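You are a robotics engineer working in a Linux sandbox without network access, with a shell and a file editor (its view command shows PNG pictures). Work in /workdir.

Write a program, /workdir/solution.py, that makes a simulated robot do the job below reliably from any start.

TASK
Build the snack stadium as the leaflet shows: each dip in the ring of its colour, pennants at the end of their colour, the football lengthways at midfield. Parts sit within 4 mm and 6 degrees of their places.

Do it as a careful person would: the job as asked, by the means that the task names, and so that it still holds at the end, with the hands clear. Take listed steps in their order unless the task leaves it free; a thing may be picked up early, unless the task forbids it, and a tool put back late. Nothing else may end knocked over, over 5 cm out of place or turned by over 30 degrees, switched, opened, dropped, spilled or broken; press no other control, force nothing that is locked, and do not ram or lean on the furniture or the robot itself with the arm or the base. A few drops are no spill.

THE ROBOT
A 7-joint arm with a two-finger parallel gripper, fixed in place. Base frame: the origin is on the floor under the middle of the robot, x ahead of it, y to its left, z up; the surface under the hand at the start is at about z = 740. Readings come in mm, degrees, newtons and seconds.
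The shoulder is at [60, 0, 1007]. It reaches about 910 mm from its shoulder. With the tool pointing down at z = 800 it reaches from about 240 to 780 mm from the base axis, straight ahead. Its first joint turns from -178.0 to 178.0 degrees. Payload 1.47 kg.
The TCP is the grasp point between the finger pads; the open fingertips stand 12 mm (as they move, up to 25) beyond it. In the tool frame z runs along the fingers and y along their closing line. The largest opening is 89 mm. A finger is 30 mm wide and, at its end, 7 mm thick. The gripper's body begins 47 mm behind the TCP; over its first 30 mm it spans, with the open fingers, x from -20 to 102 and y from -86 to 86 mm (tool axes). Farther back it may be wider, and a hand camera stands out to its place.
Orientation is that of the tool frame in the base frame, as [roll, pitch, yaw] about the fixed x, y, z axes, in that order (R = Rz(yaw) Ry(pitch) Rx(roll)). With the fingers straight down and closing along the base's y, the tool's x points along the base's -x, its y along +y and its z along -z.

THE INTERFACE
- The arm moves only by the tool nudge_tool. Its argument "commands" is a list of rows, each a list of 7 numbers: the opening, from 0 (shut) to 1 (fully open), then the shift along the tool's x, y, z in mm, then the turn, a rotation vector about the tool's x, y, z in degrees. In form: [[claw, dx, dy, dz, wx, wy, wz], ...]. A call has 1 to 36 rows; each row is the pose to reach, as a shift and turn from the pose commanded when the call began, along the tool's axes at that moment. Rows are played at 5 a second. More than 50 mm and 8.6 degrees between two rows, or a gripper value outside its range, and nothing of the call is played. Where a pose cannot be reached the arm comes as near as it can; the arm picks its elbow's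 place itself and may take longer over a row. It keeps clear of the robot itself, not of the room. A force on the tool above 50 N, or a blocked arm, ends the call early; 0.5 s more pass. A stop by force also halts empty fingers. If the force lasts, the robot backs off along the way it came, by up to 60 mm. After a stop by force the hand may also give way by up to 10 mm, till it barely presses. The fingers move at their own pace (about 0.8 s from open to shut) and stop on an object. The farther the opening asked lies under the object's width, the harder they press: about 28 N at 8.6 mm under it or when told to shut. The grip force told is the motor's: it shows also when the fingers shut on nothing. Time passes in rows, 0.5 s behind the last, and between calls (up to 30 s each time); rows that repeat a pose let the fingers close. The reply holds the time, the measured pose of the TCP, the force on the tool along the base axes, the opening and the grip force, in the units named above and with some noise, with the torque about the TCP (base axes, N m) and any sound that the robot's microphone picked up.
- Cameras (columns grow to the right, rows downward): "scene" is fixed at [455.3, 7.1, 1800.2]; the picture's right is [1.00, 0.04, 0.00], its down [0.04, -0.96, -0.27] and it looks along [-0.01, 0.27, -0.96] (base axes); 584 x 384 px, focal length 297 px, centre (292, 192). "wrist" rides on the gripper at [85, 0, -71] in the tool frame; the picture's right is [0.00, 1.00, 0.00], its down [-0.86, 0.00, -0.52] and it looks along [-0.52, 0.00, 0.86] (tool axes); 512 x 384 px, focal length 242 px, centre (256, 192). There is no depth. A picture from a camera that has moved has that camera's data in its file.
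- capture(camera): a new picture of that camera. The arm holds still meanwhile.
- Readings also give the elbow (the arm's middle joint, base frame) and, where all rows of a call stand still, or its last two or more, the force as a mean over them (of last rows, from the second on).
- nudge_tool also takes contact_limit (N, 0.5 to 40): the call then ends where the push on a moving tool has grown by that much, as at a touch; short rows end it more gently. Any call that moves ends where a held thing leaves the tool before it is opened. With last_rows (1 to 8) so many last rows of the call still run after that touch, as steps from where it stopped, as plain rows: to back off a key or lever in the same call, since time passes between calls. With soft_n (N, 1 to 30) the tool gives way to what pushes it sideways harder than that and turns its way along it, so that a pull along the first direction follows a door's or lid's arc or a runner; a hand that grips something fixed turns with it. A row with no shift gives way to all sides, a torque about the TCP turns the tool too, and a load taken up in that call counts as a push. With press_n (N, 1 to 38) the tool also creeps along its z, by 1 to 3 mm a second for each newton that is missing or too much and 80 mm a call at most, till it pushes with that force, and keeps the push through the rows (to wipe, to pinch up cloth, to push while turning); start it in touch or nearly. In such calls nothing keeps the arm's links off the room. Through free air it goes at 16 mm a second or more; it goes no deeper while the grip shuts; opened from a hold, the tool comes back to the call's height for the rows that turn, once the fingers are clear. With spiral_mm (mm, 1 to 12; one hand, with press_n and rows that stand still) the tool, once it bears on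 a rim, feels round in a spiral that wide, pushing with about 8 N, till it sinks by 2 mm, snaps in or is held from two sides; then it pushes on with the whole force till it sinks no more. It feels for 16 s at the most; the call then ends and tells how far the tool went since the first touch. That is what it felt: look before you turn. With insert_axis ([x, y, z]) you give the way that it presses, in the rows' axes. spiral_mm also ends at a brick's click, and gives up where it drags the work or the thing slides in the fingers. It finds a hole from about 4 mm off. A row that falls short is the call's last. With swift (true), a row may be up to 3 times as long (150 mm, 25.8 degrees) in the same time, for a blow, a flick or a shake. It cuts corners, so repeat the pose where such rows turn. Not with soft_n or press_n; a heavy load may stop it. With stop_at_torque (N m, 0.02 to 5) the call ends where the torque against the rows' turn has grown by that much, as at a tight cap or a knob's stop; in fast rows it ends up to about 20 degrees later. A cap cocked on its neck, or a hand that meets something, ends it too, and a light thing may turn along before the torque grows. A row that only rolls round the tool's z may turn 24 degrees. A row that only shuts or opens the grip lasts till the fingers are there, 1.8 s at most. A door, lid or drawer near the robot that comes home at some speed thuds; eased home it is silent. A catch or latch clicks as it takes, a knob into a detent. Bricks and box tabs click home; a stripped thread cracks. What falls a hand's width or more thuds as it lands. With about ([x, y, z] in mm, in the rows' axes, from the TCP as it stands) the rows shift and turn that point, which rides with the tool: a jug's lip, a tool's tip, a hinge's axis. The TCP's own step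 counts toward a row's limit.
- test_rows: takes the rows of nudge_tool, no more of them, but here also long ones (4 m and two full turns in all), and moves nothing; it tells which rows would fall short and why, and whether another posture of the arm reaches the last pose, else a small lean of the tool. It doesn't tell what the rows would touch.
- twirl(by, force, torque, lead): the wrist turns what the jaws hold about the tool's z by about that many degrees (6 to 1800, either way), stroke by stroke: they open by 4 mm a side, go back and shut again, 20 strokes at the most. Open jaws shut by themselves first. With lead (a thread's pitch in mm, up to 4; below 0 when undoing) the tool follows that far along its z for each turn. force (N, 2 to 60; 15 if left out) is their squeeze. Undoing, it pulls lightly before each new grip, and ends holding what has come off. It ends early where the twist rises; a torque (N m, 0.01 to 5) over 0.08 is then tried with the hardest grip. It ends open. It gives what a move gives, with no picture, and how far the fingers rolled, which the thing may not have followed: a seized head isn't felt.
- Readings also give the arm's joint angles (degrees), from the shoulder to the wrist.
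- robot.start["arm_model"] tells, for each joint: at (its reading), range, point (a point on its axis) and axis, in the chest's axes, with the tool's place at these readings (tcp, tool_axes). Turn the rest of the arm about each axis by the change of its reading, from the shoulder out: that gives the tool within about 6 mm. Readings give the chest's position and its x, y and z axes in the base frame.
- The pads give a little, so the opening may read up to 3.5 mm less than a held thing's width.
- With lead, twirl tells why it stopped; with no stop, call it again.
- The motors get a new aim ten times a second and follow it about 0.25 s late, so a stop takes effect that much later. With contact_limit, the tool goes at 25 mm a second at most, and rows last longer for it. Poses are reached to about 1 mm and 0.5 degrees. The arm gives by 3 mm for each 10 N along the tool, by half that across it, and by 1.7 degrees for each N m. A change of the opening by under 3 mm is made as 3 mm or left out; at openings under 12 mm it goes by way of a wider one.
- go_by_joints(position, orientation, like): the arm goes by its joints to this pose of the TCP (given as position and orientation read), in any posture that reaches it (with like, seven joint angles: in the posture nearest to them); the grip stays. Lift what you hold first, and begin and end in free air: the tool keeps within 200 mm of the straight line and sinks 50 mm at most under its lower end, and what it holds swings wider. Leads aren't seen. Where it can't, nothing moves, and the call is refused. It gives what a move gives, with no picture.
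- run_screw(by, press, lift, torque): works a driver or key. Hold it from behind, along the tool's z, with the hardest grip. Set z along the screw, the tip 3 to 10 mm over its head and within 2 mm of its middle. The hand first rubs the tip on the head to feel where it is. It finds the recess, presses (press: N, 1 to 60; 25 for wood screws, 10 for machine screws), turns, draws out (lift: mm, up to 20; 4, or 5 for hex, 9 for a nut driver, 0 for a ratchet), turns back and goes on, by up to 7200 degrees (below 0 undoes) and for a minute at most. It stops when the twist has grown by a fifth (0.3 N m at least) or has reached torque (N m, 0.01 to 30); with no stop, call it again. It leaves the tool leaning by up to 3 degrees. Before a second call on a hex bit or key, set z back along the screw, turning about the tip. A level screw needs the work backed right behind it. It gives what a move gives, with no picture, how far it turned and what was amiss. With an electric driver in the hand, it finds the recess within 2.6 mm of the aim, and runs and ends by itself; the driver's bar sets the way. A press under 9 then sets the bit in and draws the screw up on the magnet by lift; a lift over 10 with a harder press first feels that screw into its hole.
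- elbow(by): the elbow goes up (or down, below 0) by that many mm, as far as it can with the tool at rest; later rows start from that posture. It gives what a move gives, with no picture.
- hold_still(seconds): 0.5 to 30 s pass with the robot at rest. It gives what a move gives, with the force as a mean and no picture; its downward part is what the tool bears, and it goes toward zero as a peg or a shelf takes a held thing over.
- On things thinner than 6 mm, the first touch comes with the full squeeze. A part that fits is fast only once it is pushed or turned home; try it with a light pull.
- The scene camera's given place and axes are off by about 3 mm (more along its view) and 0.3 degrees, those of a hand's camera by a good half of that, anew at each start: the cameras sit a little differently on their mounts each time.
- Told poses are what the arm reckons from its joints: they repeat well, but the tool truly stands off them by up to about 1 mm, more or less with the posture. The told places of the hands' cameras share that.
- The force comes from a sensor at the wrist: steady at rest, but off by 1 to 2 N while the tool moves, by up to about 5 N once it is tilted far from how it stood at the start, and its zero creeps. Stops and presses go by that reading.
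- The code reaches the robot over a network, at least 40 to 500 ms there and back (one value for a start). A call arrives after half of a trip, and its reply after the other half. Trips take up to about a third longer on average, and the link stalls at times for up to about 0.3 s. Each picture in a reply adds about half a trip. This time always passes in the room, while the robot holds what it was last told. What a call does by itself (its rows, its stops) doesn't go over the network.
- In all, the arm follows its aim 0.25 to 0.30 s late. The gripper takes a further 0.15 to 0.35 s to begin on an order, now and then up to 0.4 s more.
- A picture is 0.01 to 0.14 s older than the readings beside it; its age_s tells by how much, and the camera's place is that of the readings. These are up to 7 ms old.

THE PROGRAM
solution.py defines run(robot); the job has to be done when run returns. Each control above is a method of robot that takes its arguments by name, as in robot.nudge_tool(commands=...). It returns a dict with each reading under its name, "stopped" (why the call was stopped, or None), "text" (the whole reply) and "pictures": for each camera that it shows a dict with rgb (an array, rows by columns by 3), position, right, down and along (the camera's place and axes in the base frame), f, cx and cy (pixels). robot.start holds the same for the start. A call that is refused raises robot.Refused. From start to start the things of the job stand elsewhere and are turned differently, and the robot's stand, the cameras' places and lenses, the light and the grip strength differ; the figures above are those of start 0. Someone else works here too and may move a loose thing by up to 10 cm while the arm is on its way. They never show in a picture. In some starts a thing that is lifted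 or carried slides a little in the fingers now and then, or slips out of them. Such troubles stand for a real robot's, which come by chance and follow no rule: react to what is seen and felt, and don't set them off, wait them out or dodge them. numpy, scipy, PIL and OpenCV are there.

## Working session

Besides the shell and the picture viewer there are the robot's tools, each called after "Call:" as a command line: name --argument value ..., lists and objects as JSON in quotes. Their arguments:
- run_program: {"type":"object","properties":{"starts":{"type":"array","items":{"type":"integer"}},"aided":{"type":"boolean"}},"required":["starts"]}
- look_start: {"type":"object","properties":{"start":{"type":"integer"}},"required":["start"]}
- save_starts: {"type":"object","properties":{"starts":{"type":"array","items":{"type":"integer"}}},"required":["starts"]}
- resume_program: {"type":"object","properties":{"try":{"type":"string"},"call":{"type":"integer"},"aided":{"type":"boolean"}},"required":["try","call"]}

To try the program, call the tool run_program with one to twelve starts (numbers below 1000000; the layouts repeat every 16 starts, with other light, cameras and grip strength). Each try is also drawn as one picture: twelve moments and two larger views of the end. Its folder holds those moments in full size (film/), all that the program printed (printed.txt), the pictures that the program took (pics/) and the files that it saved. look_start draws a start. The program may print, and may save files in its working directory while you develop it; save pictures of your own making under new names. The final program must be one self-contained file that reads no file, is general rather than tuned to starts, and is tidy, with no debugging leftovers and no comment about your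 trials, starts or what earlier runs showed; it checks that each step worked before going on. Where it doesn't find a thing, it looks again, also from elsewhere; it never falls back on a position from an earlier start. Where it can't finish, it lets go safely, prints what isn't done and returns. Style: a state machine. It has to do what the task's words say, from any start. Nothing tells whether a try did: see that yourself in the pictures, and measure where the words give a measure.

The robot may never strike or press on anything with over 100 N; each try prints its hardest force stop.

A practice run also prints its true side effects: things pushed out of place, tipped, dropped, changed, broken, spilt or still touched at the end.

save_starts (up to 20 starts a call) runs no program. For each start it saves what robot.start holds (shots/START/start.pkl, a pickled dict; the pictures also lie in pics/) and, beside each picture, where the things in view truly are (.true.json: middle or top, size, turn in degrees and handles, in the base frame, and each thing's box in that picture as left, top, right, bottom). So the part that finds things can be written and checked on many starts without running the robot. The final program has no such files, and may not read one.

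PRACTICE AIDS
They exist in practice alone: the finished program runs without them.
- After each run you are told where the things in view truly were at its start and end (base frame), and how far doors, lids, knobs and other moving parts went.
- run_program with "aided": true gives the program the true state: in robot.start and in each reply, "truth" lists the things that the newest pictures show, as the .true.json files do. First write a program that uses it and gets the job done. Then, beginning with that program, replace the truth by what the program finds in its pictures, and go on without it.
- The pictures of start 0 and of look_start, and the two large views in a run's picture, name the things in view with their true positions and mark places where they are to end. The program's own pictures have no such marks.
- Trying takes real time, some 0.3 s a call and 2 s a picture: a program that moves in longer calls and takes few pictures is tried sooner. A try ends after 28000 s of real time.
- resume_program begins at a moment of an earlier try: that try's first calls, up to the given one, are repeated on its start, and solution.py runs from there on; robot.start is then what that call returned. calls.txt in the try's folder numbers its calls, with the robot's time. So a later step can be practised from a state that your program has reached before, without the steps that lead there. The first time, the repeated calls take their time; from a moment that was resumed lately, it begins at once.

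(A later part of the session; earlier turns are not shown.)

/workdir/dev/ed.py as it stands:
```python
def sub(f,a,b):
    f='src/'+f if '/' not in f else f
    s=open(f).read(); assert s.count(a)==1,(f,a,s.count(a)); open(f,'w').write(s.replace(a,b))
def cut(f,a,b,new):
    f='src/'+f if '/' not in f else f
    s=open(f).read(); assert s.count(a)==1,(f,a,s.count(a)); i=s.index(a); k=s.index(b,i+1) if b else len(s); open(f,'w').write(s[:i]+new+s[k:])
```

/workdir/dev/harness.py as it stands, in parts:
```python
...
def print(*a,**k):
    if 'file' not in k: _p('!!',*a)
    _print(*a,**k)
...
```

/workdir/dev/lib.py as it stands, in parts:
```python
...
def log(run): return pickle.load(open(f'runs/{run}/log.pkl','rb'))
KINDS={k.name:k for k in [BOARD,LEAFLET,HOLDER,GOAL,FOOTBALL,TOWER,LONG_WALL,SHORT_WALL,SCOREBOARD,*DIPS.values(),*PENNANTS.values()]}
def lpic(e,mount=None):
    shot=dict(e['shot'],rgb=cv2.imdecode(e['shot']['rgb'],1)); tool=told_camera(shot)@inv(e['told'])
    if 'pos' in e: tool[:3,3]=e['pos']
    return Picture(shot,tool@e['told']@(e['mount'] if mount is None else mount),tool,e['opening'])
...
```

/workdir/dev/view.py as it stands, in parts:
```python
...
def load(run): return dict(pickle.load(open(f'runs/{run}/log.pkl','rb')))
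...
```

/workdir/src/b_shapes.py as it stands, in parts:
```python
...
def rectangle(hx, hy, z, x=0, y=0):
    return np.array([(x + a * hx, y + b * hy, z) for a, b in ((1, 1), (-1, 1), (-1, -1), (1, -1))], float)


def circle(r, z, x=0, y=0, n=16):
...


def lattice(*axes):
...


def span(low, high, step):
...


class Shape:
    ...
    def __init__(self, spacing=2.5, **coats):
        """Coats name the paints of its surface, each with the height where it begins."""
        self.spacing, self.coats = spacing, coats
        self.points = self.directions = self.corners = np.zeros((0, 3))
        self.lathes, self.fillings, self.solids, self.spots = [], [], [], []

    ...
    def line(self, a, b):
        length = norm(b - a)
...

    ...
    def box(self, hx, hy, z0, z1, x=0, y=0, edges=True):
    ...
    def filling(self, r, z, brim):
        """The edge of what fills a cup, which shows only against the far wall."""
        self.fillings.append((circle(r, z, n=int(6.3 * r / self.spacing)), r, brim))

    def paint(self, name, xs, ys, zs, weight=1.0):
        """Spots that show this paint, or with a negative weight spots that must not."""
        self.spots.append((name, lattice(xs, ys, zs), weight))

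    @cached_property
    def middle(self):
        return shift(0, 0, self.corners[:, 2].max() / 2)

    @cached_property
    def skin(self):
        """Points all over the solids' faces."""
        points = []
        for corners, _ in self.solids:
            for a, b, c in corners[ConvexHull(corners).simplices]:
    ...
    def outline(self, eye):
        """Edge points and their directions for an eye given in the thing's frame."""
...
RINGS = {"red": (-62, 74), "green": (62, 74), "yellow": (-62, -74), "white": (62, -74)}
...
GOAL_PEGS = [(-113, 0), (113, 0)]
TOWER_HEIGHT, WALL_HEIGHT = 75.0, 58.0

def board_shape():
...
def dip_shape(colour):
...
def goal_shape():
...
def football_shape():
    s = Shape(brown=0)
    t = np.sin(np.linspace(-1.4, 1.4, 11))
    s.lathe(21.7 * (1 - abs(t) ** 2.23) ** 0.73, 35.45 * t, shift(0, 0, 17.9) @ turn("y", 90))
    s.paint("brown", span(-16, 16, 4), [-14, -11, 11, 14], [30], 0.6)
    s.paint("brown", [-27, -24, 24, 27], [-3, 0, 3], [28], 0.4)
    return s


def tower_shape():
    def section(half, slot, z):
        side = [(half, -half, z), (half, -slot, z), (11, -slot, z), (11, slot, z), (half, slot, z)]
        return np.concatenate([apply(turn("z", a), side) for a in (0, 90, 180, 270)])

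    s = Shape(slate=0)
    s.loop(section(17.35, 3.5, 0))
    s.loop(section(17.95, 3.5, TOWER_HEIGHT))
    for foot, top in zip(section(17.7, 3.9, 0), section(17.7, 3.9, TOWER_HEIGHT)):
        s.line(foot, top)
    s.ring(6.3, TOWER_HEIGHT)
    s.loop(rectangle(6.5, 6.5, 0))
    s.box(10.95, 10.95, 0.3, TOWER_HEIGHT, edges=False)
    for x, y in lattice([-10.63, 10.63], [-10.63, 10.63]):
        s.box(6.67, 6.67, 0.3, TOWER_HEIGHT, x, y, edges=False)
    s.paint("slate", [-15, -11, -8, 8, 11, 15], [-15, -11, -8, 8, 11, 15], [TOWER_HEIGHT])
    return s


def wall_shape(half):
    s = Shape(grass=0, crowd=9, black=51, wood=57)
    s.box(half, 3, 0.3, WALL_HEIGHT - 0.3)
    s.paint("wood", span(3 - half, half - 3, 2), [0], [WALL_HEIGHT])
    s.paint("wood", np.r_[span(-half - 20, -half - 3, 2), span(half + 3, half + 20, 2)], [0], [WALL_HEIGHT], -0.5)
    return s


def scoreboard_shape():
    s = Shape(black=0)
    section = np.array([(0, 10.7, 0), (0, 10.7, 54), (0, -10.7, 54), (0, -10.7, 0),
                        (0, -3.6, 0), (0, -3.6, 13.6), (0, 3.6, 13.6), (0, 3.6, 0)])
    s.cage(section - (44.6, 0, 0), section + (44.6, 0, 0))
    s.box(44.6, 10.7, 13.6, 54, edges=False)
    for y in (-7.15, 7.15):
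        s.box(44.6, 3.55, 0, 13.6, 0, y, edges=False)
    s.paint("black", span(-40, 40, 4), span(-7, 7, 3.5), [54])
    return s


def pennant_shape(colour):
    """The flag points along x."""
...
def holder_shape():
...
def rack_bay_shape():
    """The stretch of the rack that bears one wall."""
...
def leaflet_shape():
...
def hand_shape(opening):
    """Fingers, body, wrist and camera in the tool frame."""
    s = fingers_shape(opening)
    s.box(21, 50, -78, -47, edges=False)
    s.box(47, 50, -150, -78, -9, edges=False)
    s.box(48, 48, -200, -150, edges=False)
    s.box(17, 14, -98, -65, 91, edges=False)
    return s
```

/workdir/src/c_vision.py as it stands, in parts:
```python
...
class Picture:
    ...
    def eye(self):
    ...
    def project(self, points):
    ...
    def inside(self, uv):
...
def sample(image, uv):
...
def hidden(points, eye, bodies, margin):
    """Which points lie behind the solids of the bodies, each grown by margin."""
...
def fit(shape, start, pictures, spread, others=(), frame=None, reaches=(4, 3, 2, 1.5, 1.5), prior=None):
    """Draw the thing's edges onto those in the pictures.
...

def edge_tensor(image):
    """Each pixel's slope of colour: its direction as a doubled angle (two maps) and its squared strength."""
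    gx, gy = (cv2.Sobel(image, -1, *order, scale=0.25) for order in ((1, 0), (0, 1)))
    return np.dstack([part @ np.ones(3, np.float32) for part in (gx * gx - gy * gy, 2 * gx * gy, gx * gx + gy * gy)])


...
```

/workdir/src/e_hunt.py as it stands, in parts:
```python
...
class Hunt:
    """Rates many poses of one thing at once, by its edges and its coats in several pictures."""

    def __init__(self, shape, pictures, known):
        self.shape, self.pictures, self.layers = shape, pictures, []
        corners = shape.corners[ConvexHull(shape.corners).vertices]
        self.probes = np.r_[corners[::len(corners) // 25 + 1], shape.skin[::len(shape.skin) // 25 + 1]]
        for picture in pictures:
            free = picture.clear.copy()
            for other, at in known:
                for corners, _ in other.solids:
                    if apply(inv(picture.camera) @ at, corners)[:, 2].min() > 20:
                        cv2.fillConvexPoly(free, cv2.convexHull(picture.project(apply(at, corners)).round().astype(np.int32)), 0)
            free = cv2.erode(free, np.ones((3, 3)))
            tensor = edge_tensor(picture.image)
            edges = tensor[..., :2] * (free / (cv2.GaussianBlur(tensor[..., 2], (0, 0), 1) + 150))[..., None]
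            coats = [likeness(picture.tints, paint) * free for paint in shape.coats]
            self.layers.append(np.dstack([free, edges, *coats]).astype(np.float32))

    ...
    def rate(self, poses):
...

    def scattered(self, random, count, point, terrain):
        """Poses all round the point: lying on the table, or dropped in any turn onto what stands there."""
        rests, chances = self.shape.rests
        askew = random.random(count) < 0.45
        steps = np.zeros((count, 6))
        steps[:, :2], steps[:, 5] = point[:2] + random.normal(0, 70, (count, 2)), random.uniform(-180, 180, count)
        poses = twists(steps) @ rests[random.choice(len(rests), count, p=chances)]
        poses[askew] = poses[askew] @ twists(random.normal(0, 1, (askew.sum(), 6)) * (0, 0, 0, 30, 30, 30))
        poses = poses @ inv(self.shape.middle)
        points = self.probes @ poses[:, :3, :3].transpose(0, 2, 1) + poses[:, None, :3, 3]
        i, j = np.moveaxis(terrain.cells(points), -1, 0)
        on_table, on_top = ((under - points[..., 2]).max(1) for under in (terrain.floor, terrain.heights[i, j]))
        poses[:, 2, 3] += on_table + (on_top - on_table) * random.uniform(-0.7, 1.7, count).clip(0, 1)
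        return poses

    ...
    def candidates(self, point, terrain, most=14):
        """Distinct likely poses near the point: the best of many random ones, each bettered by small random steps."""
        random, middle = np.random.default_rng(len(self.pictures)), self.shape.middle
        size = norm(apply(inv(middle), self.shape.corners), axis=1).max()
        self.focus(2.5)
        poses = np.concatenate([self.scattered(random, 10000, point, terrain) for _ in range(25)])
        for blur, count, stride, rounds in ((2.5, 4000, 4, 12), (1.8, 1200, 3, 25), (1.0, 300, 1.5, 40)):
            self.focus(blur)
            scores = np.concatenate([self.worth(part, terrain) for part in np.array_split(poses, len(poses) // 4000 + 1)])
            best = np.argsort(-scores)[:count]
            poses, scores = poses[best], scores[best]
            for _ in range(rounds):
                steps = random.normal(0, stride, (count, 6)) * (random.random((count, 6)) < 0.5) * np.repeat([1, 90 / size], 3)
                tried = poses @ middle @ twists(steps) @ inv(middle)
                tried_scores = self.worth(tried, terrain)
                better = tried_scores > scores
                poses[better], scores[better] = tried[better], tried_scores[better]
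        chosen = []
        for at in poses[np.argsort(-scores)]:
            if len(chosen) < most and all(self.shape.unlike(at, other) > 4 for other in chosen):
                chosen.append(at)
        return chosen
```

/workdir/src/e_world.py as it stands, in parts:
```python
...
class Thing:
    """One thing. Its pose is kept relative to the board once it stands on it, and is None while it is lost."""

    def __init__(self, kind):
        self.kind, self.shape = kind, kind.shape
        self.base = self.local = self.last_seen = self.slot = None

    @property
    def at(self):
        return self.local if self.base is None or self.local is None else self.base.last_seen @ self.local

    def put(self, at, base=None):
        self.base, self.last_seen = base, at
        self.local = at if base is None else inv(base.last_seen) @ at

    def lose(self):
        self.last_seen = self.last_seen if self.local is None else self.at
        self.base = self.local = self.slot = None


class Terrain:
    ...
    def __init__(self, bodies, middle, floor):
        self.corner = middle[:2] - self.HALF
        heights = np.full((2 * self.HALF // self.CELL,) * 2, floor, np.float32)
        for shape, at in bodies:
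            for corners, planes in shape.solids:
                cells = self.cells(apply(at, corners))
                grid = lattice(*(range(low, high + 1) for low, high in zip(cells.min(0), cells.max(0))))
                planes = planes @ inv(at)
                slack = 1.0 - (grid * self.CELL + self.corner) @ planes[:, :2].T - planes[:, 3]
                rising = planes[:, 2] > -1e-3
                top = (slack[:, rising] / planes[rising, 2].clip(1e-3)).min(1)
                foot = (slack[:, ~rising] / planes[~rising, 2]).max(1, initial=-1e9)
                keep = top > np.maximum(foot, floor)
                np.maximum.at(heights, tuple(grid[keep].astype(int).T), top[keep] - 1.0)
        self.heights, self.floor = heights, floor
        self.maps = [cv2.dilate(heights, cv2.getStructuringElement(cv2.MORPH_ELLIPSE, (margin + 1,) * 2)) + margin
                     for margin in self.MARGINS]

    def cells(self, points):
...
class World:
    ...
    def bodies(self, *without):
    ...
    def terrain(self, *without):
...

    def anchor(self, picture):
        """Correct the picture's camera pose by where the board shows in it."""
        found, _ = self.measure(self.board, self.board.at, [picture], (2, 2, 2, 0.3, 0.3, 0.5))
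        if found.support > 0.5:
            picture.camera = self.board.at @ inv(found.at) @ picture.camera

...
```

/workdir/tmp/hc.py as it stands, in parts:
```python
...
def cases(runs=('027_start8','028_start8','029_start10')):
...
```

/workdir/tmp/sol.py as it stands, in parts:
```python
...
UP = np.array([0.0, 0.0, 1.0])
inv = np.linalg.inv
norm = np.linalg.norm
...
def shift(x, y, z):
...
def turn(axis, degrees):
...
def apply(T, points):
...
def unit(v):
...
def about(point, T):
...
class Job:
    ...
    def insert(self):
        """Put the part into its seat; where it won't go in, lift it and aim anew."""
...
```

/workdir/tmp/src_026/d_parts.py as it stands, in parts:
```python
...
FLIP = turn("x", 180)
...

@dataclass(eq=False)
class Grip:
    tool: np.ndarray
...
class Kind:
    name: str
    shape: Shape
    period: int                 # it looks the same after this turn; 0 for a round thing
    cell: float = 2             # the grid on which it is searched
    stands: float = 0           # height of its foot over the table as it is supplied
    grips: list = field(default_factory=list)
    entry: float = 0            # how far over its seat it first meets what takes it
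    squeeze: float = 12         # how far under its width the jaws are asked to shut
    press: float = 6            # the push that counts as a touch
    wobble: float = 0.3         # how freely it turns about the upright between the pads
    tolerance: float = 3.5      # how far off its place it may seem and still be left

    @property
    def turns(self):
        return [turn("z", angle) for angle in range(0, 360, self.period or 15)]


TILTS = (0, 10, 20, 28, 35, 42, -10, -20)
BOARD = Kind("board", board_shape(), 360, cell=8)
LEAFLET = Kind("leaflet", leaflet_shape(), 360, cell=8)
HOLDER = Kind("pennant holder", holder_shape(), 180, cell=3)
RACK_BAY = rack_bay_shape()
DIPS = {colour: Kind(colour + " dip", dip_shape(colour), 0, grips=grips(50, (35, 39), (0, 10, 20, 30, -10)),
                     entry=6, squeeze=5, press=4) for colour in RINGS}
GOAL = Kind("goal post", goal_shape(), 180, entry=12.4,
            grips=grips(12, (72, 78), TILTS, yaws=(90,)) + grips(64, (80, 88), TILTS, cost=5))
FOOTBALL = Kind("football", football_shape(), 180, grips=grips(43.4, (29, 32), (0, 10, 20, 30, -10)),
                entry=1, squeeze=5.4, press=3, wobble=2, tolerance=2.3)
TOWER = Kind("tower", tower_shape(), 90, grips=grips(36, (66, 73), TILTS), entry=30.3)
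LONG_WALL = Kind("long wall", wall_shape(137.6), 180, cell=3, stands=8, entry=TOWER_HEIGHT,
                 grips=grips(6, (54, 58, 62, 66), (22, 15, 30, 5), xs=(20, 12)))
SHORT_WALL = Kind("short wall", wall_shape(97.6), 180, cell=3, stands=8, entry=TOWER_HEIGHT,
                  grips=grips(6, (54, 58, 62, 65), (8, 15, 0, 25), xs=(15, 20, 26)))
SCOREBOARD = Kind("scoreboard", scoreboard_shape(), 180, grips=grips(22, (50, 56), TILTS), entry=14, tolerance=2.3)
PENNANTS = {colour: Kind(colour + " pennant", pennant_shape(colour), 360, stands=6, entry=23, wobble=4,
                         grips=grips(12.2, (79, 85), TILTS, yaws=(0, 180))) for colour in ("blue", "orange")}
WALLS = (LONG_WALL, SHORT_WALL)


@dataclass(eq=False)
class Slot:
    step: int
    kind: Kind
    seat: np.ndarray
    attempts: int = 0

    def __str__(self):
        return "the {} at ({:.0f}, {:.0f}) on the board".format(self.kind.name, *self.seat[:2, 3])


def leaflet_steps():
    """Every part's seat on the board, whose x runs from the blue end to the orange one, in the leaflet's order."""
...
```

View /workdir/tmp/o.png

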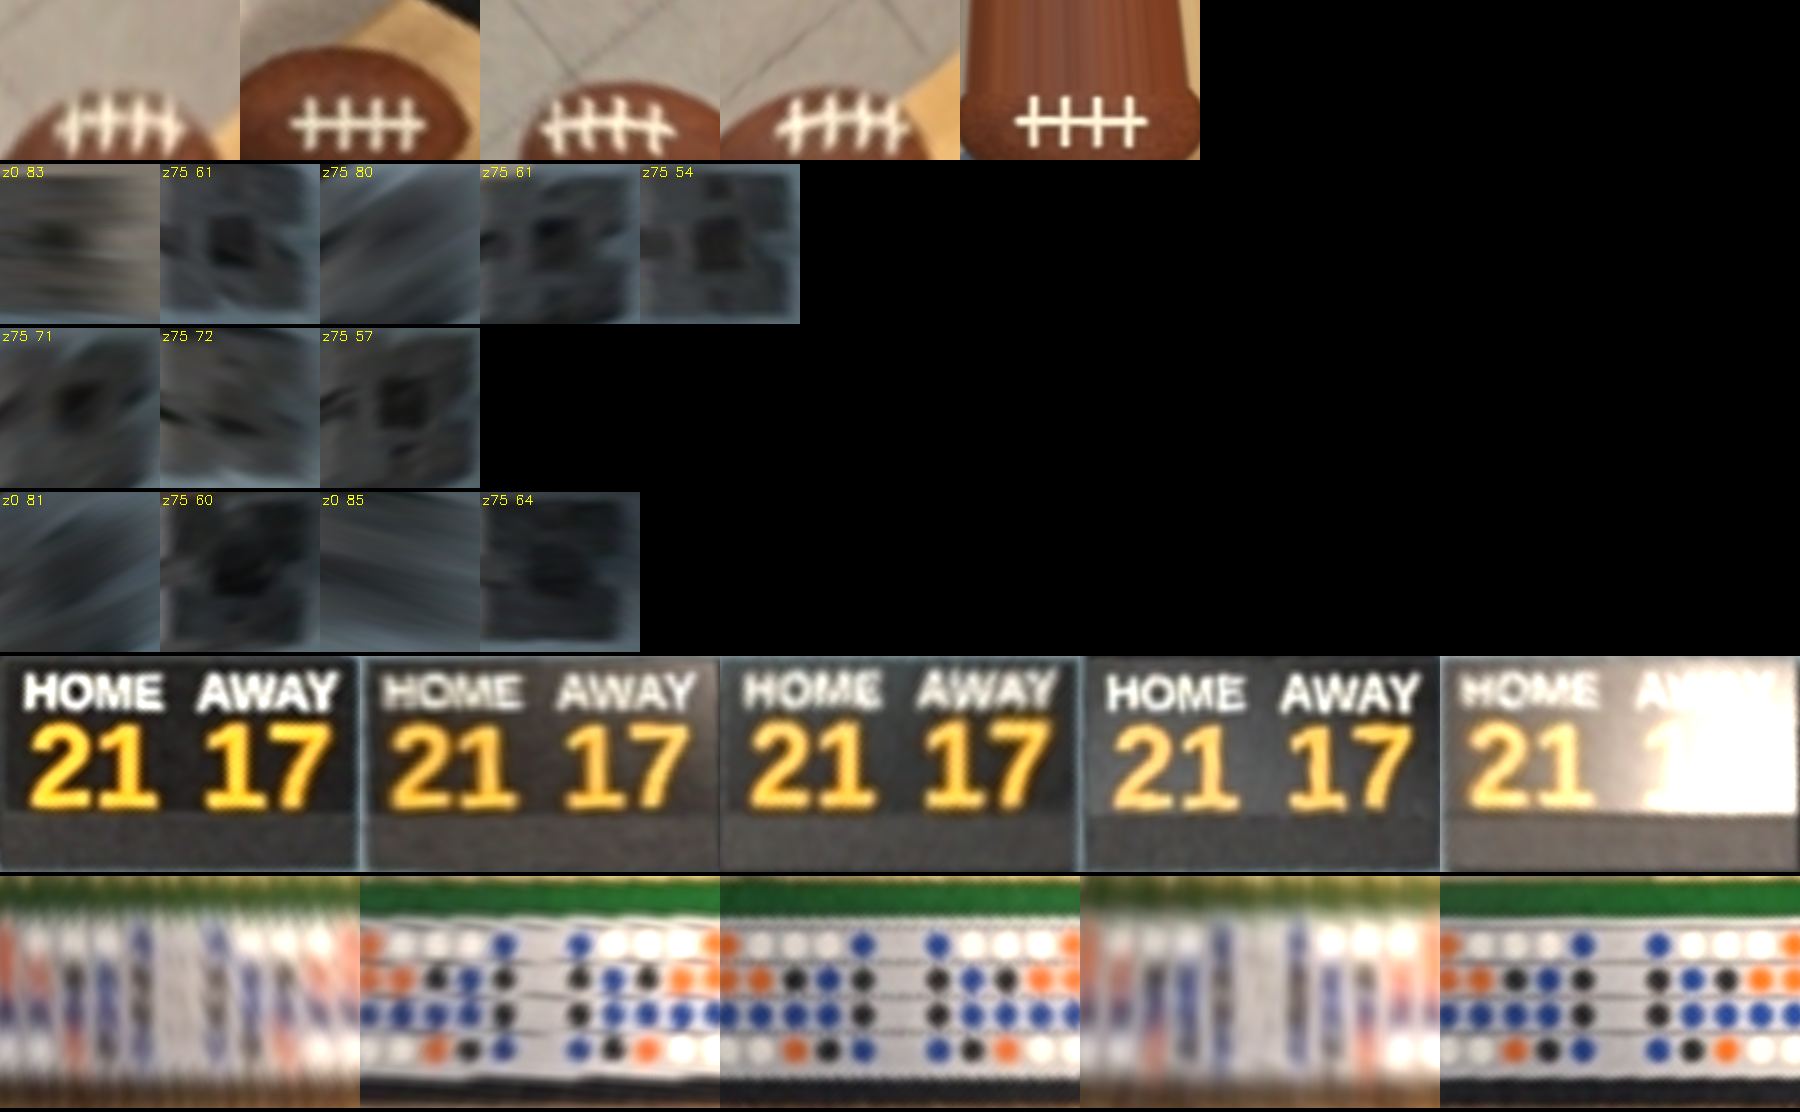

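```bash
cd /workdir && cp -r src tmp/src_030 && PYTHONPATH=dev python - <<'E'
from ed import *
f='src/b_shapes.py'
sub(f,"self.lathes, self.fillings, self.solids, self.spots = [], [], [], []","self.lathes, self.fillings, self.solids, self.spots, self.marks = [], [], [], [], []")
sub(f,'''    @cached_property
    def middle(self):''','''    def mark(self, normal, light, dark):
        """Light and dark spots on one face, which tell the thing's pose from others with the same outline."""
        self.marks.append((np.array(normal, float), light, dark))

    @cached_property
    def middle(self):''')
sub(f,'''    s.paint("brown", [-27, -24, 24, 27], [-3, 0, 3], [28], 0.4)
''','''    s.paint("brown", [-27, -24, 24, 27], [-3, 0, 3], [28], 0.4)
    s.mark(UP, lattice(span(-10, 10, 2), [0], [39]), lattice(span(-10, 10, 4), [-11, 11], [36]))
''')
sub(f,'''[-15, -11, -8, 8, 11, 15], [TOWER_HEIGHT])
''','''[-15, -11, -8, 8, 11, 15], [TOWER_HEIGHT])
    s.mark(-UP, circle(7.6, 0, n=4), rectangle(5.4, 5.4, 0))
    s.mark(UP, rectangle(5.4, 5.4, TOWER_HEIGHT), circle(5.6, TOWER_HEIGHT, n=4))
''')
sub(f,'''[0], [WALL_HEIGHT], -0.5)
''','''[0], [WALL_HEIGHT], -0.5)
    for side in (1, -1):
        s.mark((0, side, 0), *(lattice(span(-90, 90, 10), [3 * side], [z]) for z in (5, 53)))
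''')
sub(f,'''span(-7, 7, 3.5), [54])
''','''span(-7, 7, 3.5), [54])
    for side in (1, -1):
        s.mark((0, side, 0), *(lattice(span(-38, 38, 2), [10.7 * side], [z]) for z in (45, 9)))
''')
f='src/c_vision.py'
sub(f,'''def edge_tensor(image):''','''def mark_match(shape, at, pictures, others):
    """Above 0 where the thing's marks show as they should, below 0 where they don't; squarer and nearer views count more."""
    total = 0.0
    for picture in pictures:
        for normal, *spots in shape.marks:
            spots = [apply(at, points) for points in spots]
            sight = picture.eye - spots[0].mean(0)
            weight = (max(at[:3, :3] @ normal @ unit(sight), 0) * 250 / norm(sight)) ** 2
            shown = [points[picture.inside(picture.project(points)) & ~hidden(points + 3 * unit(sight), picture.eye, others + picture.fingers, 1)]
                     for points in spots]
            if weight > 0.02 and all(len(part) > 0.6 * len(points) for part, points in zip(shown, spots)):
                light, dark = (np.log(sample(picture.image, picture.project(points)[None]).max(2).clip(0) + 15).mean() for points in shown)
                total += weight * (light - dark - 0.05)
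    return total


def edge_tensor(image):''')
f='src/d_parts.py'
sub(f,'''    @property
    def turns(self):
        return [turn("z", angle) for angle in range(0, 360, self.period or 15)]
''','''    @property
    def turns(self):
        return [turn("z", angle) for angle in range(0, 360, self.period or 15)]

    @property
    def twins(self):
        """Turns that leave its outline as it is, so that only its marks tell them apart."""
        if self is FOOTBALL:
            return [about((0, 0, FOOTBALL_AXIS), turn("x", angle)) for angle in range(0, 360, 6)]
        return [np.eye(4)] + [about(self.shape.middle[:3, 3], FLIP)] * bool(self.shape.marks)
''')
sub('src/b_shapes.py','shift(0, 0, 17.9) @ turn("y", 90)','shift(0, 0, FOOTBALL_AXIS) @ turn("y", 90)')
sub('src/b_shapes.py','TOWER_HEIGHT, WALL_HEIGHT = 75.0, 58.0','TOWER_HEIGHT, WALL_HEIGHT, FOOTBALL_AXIS = 75.0, 58.0, 17.9')
f='src/e_hunt.py'
sub(f,'def scattered(self, random, count, point, terrain):','def scattered(self, random, count, point, spread):')
sub(f,'random.normal(0, 70, (count, 2))','random.normal(0, spread, (count, 2))')
sub(f,'''    def __init__(self, shape, pictures, known):
        self.shape, self.pictures, self.layers = shape, pictures, []''','''    def __init__(self, shape, pictures, known, terrain):
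        self.shape, self.pictures, self.terrain, self.layers = shape, pictures, terrain, []''')
cut(f,'''        points = self.probes @ poses[:, :3, :3].transpose(0, 2, 1) + poses[:, None, :3, 3]
        i, j = np.moveaxis(terrain.cells(points), -1, 0)
        on_table''','''        for blur, count''','''        on_table, on_top = (-gaps.min(1) for gaps in self.clearances(poses))
        poses[:, 2, 3] += on_table + (on_top - on_table) * random.uniform(-0.7, 1.7, count).clip(0, 1)
        return poses

    def clearances(self, poses):
        """How high points of the thing are over the table, and over what stands on it."""
        points = self.probes @ poses[:, :3, :3].transpose(0, 2, 1) + poses[:, None, :3, 3]
        i, j = np.moveaxis(self.terrain.cells(points), -1, 0)
        return points[..., 2] - self.terrain.floor, points[..., 2] - self.terrain.maps[0][i, j] + 1

    def worth(self, poses):
        """The rating, less for poses that sink into the table or hang over everything."""
        over_table, over_all = (gaps.min(1) for gaps in self.clearances(poses))
        return self.rate(poses) / (1 + (over_table.clip(None, 0) / 4) ** 2 + (over_all.clip(0) / 12) ** 2)

    def candidates(self, point, spread, most=12):
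        """Distinct likely poses near the point: the best of many random ones, each bettered by small random steps."""
        random, middle = np.random.default_rng(len(self.pictures)), self.shape.middle
        size = norm(apply(inv(middle), self.shape.corners), axis=1).max()
        poses = np.concatenate([self.scattered(random, 10000, point, spread) for _ in range(5 + int(spread / 4))])
''')
sub(f,'self.worth(part, terrain)','self.worth(part)'); sub(f,'self.worth(tried, terrain)','self.worth(tried)')
f='src/e_world.py'
sub(f,'''        self.heights, self.floor = heights, floor
        self.maps = [cv2.dilate(heights, cv2.getStructuringElement(cv2.MORPH_ELLIPSE, (margin + 1,) * 2)) + margin
                     for margin in self.MARGINS]''','''        self.maps = [np.maximum(cv2.dilate(heights, cv2.getStructuringElement(cv2.MORPH_ELLIPSE, (margin + 1,) * 2)) + margin, floor + 1)
                     for margin in self.MARGINS]''')
sub(f,'''        self.corner = middle[:2] - self.HALF
        heights = np.full((2 * self.HALF // self.CELL,) * 2, floor, np.float32)''','''        self.corner, self.floor = middle[:2] - self.HALF, floor
        heights = np.zeros((2 * self.HALF // self.CELL,) * 2, np.float32)''')
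sub(f,'''    def anchor(self, picture):''','''    def hunt(self, thing, pictures, point, spread, guess=None):
        """The thing's pose around the point, however it lies, or None. A guess settles what the marks leave open."""
        shape, others = thing.shape, self.bodies(thing)
        known = [(other.shape, other.at) for other in self.things
                 if other.at is not None and other is not thing and other.kind not in (BOARD, HOLDER)]
        hunt = Hunt(shape, pictures, known, self.terrain(thing))

        def best_of(starts):
            fits = [fit(shape, start, pictures, (4, 4, 4, 5, 5, 5), others, start @ shape.middle, (3, 2, 1.5, 1.5)) for start in starts]
            worths = hunt.worth(np.array([found.at for found in fits]))
            return max(zip(fits, worths), key=lambda pair: pair[0].support ** 3 * pair[1] * min(pair[0].count, 300))

        found, _ = best_of(hunt.candidates(point, spread) + ([] if guess is None else [guess]))
        lengthways = np.eye(3)[np.ptp(shape.corners, axis=0).argmax()]
        found, worth = best_of([found.at @ shift(*mm * lengthways) for mm in (-8, -4, 0, 4, 8)])
        if found.support < 0.5 or found.count < 60 or worth < 0.07:
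            return None
        return max((found.at @ twin for twin in thing.kind.twins),
                   key=lambda at: mark_match(shape, at, pictures, others) + (0 if guess is None else 0.05 * at[:3, 2] @ guess[:3, 2]))

    def anchor(self, picture):''')
E
cat > tmp/h1.py <<'E'
import sys; sys.path.insert(0,'dev')
from hc import *
import os,sol
sel=sys.argv[1:]; rows=[]; out=pickle.load(open('tmp/hres.pkl','rb')) if os.path.exists('tmp/hres.pkl') else {}
for name,W,t,E,tr in cases():
    for k,(kn,T) in out.items():
        if k[:3]==name[:3] and int(k[4:])<int(name[4:]) and T is not None and name not in('027.4',):
            o=[o for o in W.things if o.kind.name==kn and o.at is None and o is not t]
            if o: o[0].put(T)
    if sel and not any(name.startswith(s) for s in sel): continue
    pics=[lpic(e) for e in E]; t0=time.time(); sh=t.shape
    T=W.hunt(t,pics,t.last_seen[:3,3],80); out[name]=(t.kind.name,T)
    print(name,t.kind.name,'%.1f'%(time.time()-t0),[(np.round(q['centre']).tolist(),q.get('tilt')) for q in tr if norm(np.array(q['centre'])[:2]-t.last_seen[:2,3])<250][-2:],end=' -> ')
    if T is None: print(None); continue
    print((T@sh.middle)[:3,3].round(),'tilt %.0f'%np.degrees(np.arccos(T[2,2].clip(-1,1))),np.round([mark_match(sh,T@w,pics,W.bodies(t)) for w in t.kind.twins[:2]],3))
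pickle.dump(out,open('tmp/hres.pkl','wb'))
E
rm -f tmp/hres.pkl; python tmp/h1.py
```

```text
027.1 yellow dip 8.0 [([510.0, 157.0, 758.0], 0), ([480.0, 217.0, 763.0], 85)] -> [478. 216. 763.] tilt 87 [0.]
027.2 white dip 6.7 [([480.0, 217.0, 763.0], 85), ([460.0, 5.0, 758.0], 0)] -> [459.   6. 758.] tilt 1 [0.]
027.3 green dip 6.2 [([480.0, 217.0, 763.0], 85), ([460.0, 5.0, 758.0], 0)] -> None
027.4 red dip 5.9 [([635.0, 262.0, 763.0], 85)] -> None
027.6 goal post 6.5 [([535.0, 438.0, 750.0], 97)] -> [533. 437. 749.] tilt 96 [0.]
027.7 football 6.3 [] -> [ 549. -133.  759.] tilt 2 [0.56 0.3 ]
027.8 tower 7.4 [([8.0, 402.0, 758.0], 90)] -> [  8. 400. 758.] tilt 90 [0.04 0.03]
027.9 tower 5.3 [([348.0, 595.0, 778.0], 0), ([389.0, 570.0, 758.0], 90)] -> [388. 569. 758.] tilt 90 [0.02 0.01]
027.10 tower 5.5 [([348.0, 595.0, 778.0], 0), ([389.0, 570.0, 758.0], 90)] -> [200. 533. 758.] tilt 90 [ 0.02 -0.  ]
028.1 short wall 5.9 [([145.0, 618.0, 772.0], 38)] -> [144. 618. 772.] tilt 38 [ 0.14 -0.32]
028.2 short wall 5.5 [([145.0, 618.0, 772.0], 38), ([112.0, 643.0, 772.0], 38)] -> [112. 643. 773.] tilt 37 [ 0.09 -0.25]
028.3 scoreboard 6.2 [([581.0, 175.0, 751.0], 90)] -> [580. 175. 751.] tilt 91 [ 1.75 -1.95]
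028.4 blue pennant 6.0 [] -> [627. 256. 747.] tilt 91 [0.]
028.5 orange pennant 5.9 [] -> [852. 276. 747.] tilt 90 [0.]
028.6 blue pennant 5.1 [] -> [691. 292. 747.] tilt 89 [0.]
028.7 orange pennant 3.4 [] -> [710. 338. 751.] tilt 90 [0.]
029.1 long wall 6.9 [([139.0, 618.0, 777.0], 0)] -> [139. 617. 777.] tilt 180 [ 0.   -0.03]
029.2 long wall 6.1 [([139.0, 618.0, 777.0], 0), ([242.0, 529.0, 769.0], 108)] -> [242. 529. 769.] tilt 109 [ 0.41 -0.46]
029.3 short wall 5.3 [([242.0, 529.0, 769.0], 108), ([77.0, 667.0, 777.0], 0)] -> [ 76. 667. 777.] tilt 180 [ 0.05 -0.05]
029.4 short wall 5.5 [([77.0, 667.0, 777.0], 0), ([18.0, 711.0, 756.0], 118)] -> [ 17. 710. 755.] tilt 120 [ 0.66 -0.58]
```

```bash
cd /workdir && PYTHONPATH=dev python - <<'E'
from ed import *
f='src/b_shapes.py'
sub(f,'''    def mark(self, normal, light, dark):
        """Light and dark spots on one face, which tell the thing's pose from others with the same outline."""
        self.marks.append((np.array(normal, float), light, dark))''','''    def mark(self, normal, light, dark, hue=(0.3, 0.4, 0.3)):
        """Spots on one face that are light and dark in this hue; they tell apart poses with the same outline."""
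        self.marks.append((np.array(normal, float), hue, light, dark))''')
sub(f,'''for z in (5, 53)))''','''for z in (5, 53)), hue=(-1, 2, -1))''')
f='src/c_vision.py'
sub(f,'for normal, *spots in shape.marks','for normal, hue, *spots in shape.marks')
sub(f,"light, dark = (np.log(sample(picture.image, picture.project(points)[None]).max(2).clip(0) + 15).mean() for points in shown)","light, dark = (np.mean(np.log(sample(picture.image, picture.project(points)[None]).clip(0) + 15) @ hue) for points in shown)")
E
python tmp/h1.py 029 028.1; cat > tmp/h3.py <<'E'
import sys; sys.path.insert(0,'dev')
from hc import *
for name,W,t,E,tr in cases():
    if name=='027.4':
        ims=[]
        for e in E:
            p=lpic(e); im=np.clip(p.image[...,::-1]*1.2,0,255).astype(np.uint8).copy()
            for q in e['truth'] or []:
                if 'salsa' in q['name']: print(e['t'],q['centre'],q['tilt']); cv2.circle(im,tuple(p.project(np.array(q['centre'])).astype(int)),30,(255,0,255),1)
            ims.append(im)
        cv2.imwrite('tmp/o.png',np.vstack([np.hstack(ims[:3]),np.hstack(ims[3:]+[ims[0]*0])]))
E
python tmp/h3.py
```

```text
028.1 short wall 6.5 [([145.0, 618.0, 772.0], 38)] -> [144. 618. 772.] tilt 38 [ 0.58 -1.  ]
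029.1 long wall 6.4 [([139.0, 618.0, 777.0], 0)] -> [139. 617. 777.] tilt 0 [ 0.28 -0.54]
029.2 long wall 5.9 [([139.0, 618.0, 777.0], 0), ([242.0, 529.0, 769.0], 108)] -> [242. 529. 769.] tilt 109 [ 1.41 -1.22]
029.3 short wall 5.2 [([242.0, 529.0, 769.0], 108), ([77.0, 667.0, 777.0], 0)] -> [ 76. 667. 777.] tilt 0 [ 0.23 -0.45]
029.4 short wall 5.1 [([77.0, 667.0, 777.0], 0), ([18.0, 711.0, 756.0], 118)] -> [ 17. 711. 755.] tilt 119 [ 1.86 -1.51]
305.0 [635.0, 262.0, 763.0] 85
310.5 [635.0, 262.0, 763.0] 85
315.9 [635.0, 262.0, 763.0] 85
321.7 [635.0, 262.0, 763.0] 85
327.3 [635.0, 262.0, 763.0] 85
```

View /workdir/tmp/o.png

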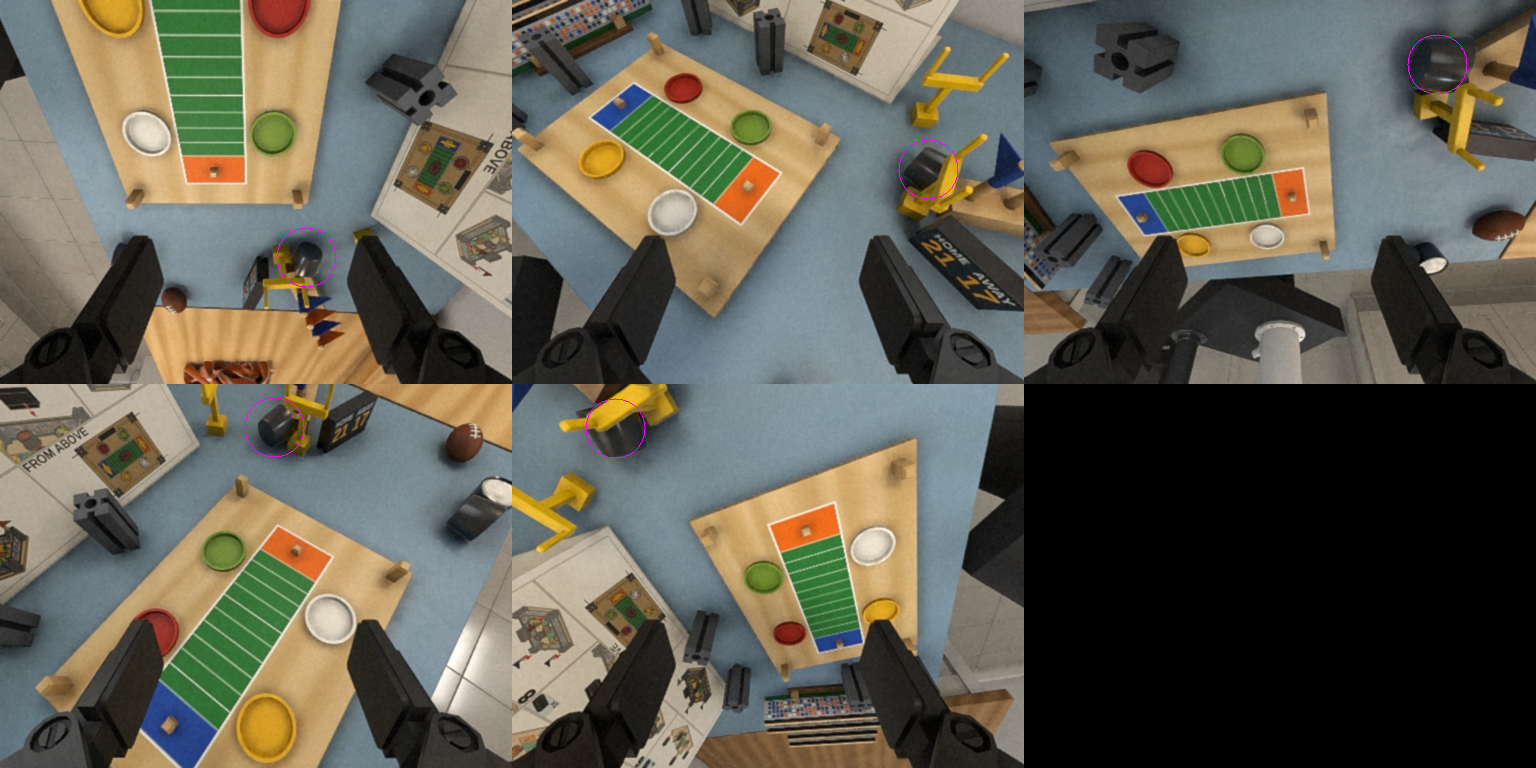

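```bash
cd /workdir && PYTHONPATH=dev python - <<'E'
from ed import *
f='src/d_parts.py'
sub(f,'''@dataclass(eq=False)
class Kind:''','''def pinches(width, lines, zs, xs=(0,), ys=(0,), cost=0.0):
    """Spots of a part that may come between the pads, however it lies; each pose's y is the closing line."""
    return [Grip(shift(*point) @ line, width, cost + 0.3 * i) for line in lines for i, point in enumerate(lattice(xs, ys, zs))]


def wall_pinches():
    rolled = [pinches(58 * np.cos(roll) + 6 * abs(np.sin(roll)), [turn("x", 90 + np.degrees(roll))], [29], ys=(2.5, -2.5), cost=6 * abs(roll))
              for roll in np.radians([0, 18, -18, 30, -30])]
    return sum(rolled, pinches(6, [ACROSS_Y], (47, 11, 53, 5), cost=-2))


@dataclass(eq=False)
class Kind:''')
sub(f,'''    grips: list = field(default_factory=list)
''','''    grips: list = field(default_factory=list)
    pinches: list = field(default_factory=list)
    rests: tuple = ()           # ways to lay it on the table, each with the regrips still needed to stand it up
''')
cut(f,'TILTS = (0, 10','WALLS = (LONG','''TILTS = (0, 10, 20, 28, 35, 42, -10, -20)
ACROSS_X, ACROSS_Y, ACROSS_Z = turn("z", 90), np.eye(4), turn("x", 90)
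UPRIGHT = ((0, np.eye(4)),)
ON_SIDE = ((1, turn("y", 90)), (1, turn("y", -90)))
ON_FACE = ((2, turn("x", 90)), (2, turn("x", -90)))

BOARD = Kind("board", board_shape(), 360, cell=8)
LEAFLET = Kind("leaflet", leaflet_shape(), 360, cell=8)
HOLDER = Kind("pennant holder", holder_shape(), 180, cell=3)
RACK_BAY = rack_bay_shape()
DIPS = {colour: Kind(colour + " dip", dip_shape(colour), 0, entry=6, squeeze=5, press=4,
                     grips=grips(50, (35, 39), (0, 10, 20, 30, -10)), rests=UPRIGHT + ON_SIDE,
                     pinches=pinches(50, [ACROSS_Y], (27, 22)) + pinches(35.5, [ACROSS_Z], [18], cost=2)) for colour in RINGS}
GOAL = Kind("goal post", goal_shape(), 180, entry=12.4, rests=UPRIGHT + ON_SIDE,
            grips=grips(12, (72, 78), TILTS, yaws=(90,)) + grips(64, (80, 88), TILTS, cost=5),
            pinches=pinches(9, [ACROSS_Y, ACROSS_X], (36, 30, 42)) + pinches(28, [ACROSS_Y, ACROSS_X], [12], cost=1)
            + pinches(64, [ACROSS_Y], [65], xs=(3, -3), cost=1) + pinches(12, [ACROSS_X], [65], cost=1))
FOOTBALL = Kind("football", football_shape(), 180, entry=1, squeeze=5.4, press=3, wobble=2, tolerance=2.3,
                grips=grips(43.4, (29, 32), (0, 10, 20, 30, -10)), rests=UPRIGHT + ((1, turn("x", 50)), (1, turn("x", -50)), (2, turn("x", 115)), (2, turn("x", -115))),
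                pinches=pinches(43.4, [turn("x", roll) for roll in range(0, 180, 10)], [FOOTBALL_AXIS]))
TOWER = Kind("tower", tower_shape(), 90, entry=30.3, grips=grips(36, (66, 73), TILTS), rests=UPRIGHT + ON_SIDE,
             pinches=pinches(36, [ACROSS_Y], (45, 30, 58, 17)) + pinches(75, [ACROSS_Z], [37.5], cost=2))
LONG_WALL = Kind("long wall", wall_shape(137.6), 180, cell=3, stands=8, entry=TOWER_HEIGHT, rests=ON_FACE, pinches=wall_pinches(),
                 grips=grips(6, (54, 58, 62, 66), (22, 15, 30, 5, 42, -15, -25), xs=(20, 12)))
SHORT_WALL = Kind("short wall", wall_shape(97.6), 180, cell=3, stands=8, entry=TOWER_HEIGHT, rests=ON_FACE, pinches=wall_pinches(),
                  grips=grips(6, (54, 58, 62, 65), (8, 15, 0, 25, 40, -15, -25), xs=(15, 20, 26)))
SCOREBOARD = Kind("scoreboard", scoreboard_shape(), 180, entry=14, tolerance=2.3, grips=grips(22, (50, 56), TILTS),
                  rests=UPRIGHT + ON_SIDE + ON_FACE,
                  pinches=pinches(22, [ACROSS_Y], (36, 24), xs=(0, 20, -20)) + pinches(54, [ACROSS_Z], [27], xs=(0, 15, -15), ys=(0, 4, -4)))
PENNANTS = {colour: Kind(colour + " pennant", pennant_shape(colour), 360, stands=6, entry=23, wobble=4,
                         grips=grips(12.2, (79, 85), TILTS, yaws=(0, 180)), rests=ON_FACE,
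                         pinches=pinches(12, [turn("z", roll) for roll in range(0, 180, 6)], (50, 44, 38, 70, 25)))
            for colour in ("blue", "orange")}
''')
sub('src/b_shapes.py','''    s.box(17, 14, -98, -65, 91, edges=False)
''','''    s.box(17, 14, -98, -65, 91, edges=False)
''')
E
grep -n "hand_shape\|\.skin" src/*.py | cut -c1-170; python - <<'E'
import sys; sys.path.insert(0,'dev')
from lib import *
print(len(hand_shape(30).skin),[ (k,len(v.shape.skin)) for k,v in KINDS.items()])
s=pickle.load(open('shots/0/start.pkl','rb')); print(s['arm_model'])
E
```

```text
src/b_shapes.py:101:        hull, centre = ConvexHull(self.corners), self.skin.mean(0)
src/b_shapes.py:318:def hand_shape(opening):
src/e_hunt.py:18:        inner = np.all([hidden(shape.skin + side - 200 * direction, eye + 1e4 * direction, [(shape, np.eye(4))], 0) for side in around.reshape(-1, 3)], 0
src/e_hunt.py:19:        front = ~hidden(shape.skin, eye, [(shape, np.eye(4))], -0.2)
src/e_hunt.py:21:        spots = shape.skin[random.choice(len(weights), COAT_POINTS, p=weights / weights.sum())]
src/e_hunt.py:33:        self.probes = np.r_[corners[::len(corners) // 25 + 1], shape.skin[::len(shape.skin) // 25 + 1]]
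src/e_world.py:84:        points = apply(at, shape.skin[::3])
src/g_plan.py:24:    rise = np.max([terrain.rise(apply(tool, hand_shape(round(w)).skin)) for w in (opening, grip.width)], 0)
src/h_job.py:64:        points = hand_shape(round(max(self.arm.claw, self.arm.opening))).skin
src/h_job.py:65:        return points if self.held is None else np.r_[points, apply(self.held, self.plan.thing.shape.skin)]
src/h_job.py:259:            terrain, hand = world.terrain(self.plan.thing), hand_shape(round(self.plan.pick.opening)).skin
7968 [('board', 13509), ('leaflet', 20733), ('pennant holder', 1536), ('goal post', 596), ('football', 658), ('tower', 1522), ('long wall', 2108), ('short wall', 1526), ('scoreboard', 1352), ('red dip', 841), ('green dip', 841), ('yellow dip', 841), ('white dip', 841), ('blue pennant', 317), ('orange pennant', 317)]
{'at': [86.46, -13.32, 0.78, 113.78, 0.21, 79.5, -92.75], 'range': [[-175.0, 175.0], [-116.0, 118.0], [-175.0, 175.0], [-3.0, 181.0], [-175.0, 175.0], [-95.0, 178.0], [-175.0, 175.0]], 'point': [[60.0, 0.0, 0.0], [60.0, 0.0, 0.0], [55.8, -67.4, 285.1], [58.3, -16.3, 297.2], [75.2, 334.1, 311.2], [75.2, 334.1, 311.2], [78.9, 410.1, 214.3]], 'axis': [[0.0, 0.0, 1.0], [-0.9981, 0.0617, 0.0], [-0.0142, -0.2299, 0.9731], [-0.9988, 0.0485, -0.0031], [0.0482, 0.9822, -0.1816], [-0.9988, 0.0491, 0.0004], [-0.0004, 0.0006, -1.0]], 'slides': [False, False, False, False, False, False, False], 'tcp': [78.9, 410.2, 64.5], 'tool_axes': [[-1.0, 0.0012, 0.0004], [0.0012, 1.0, 0.0006], [-0.0004, 0.0006, -1.0]]}
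```

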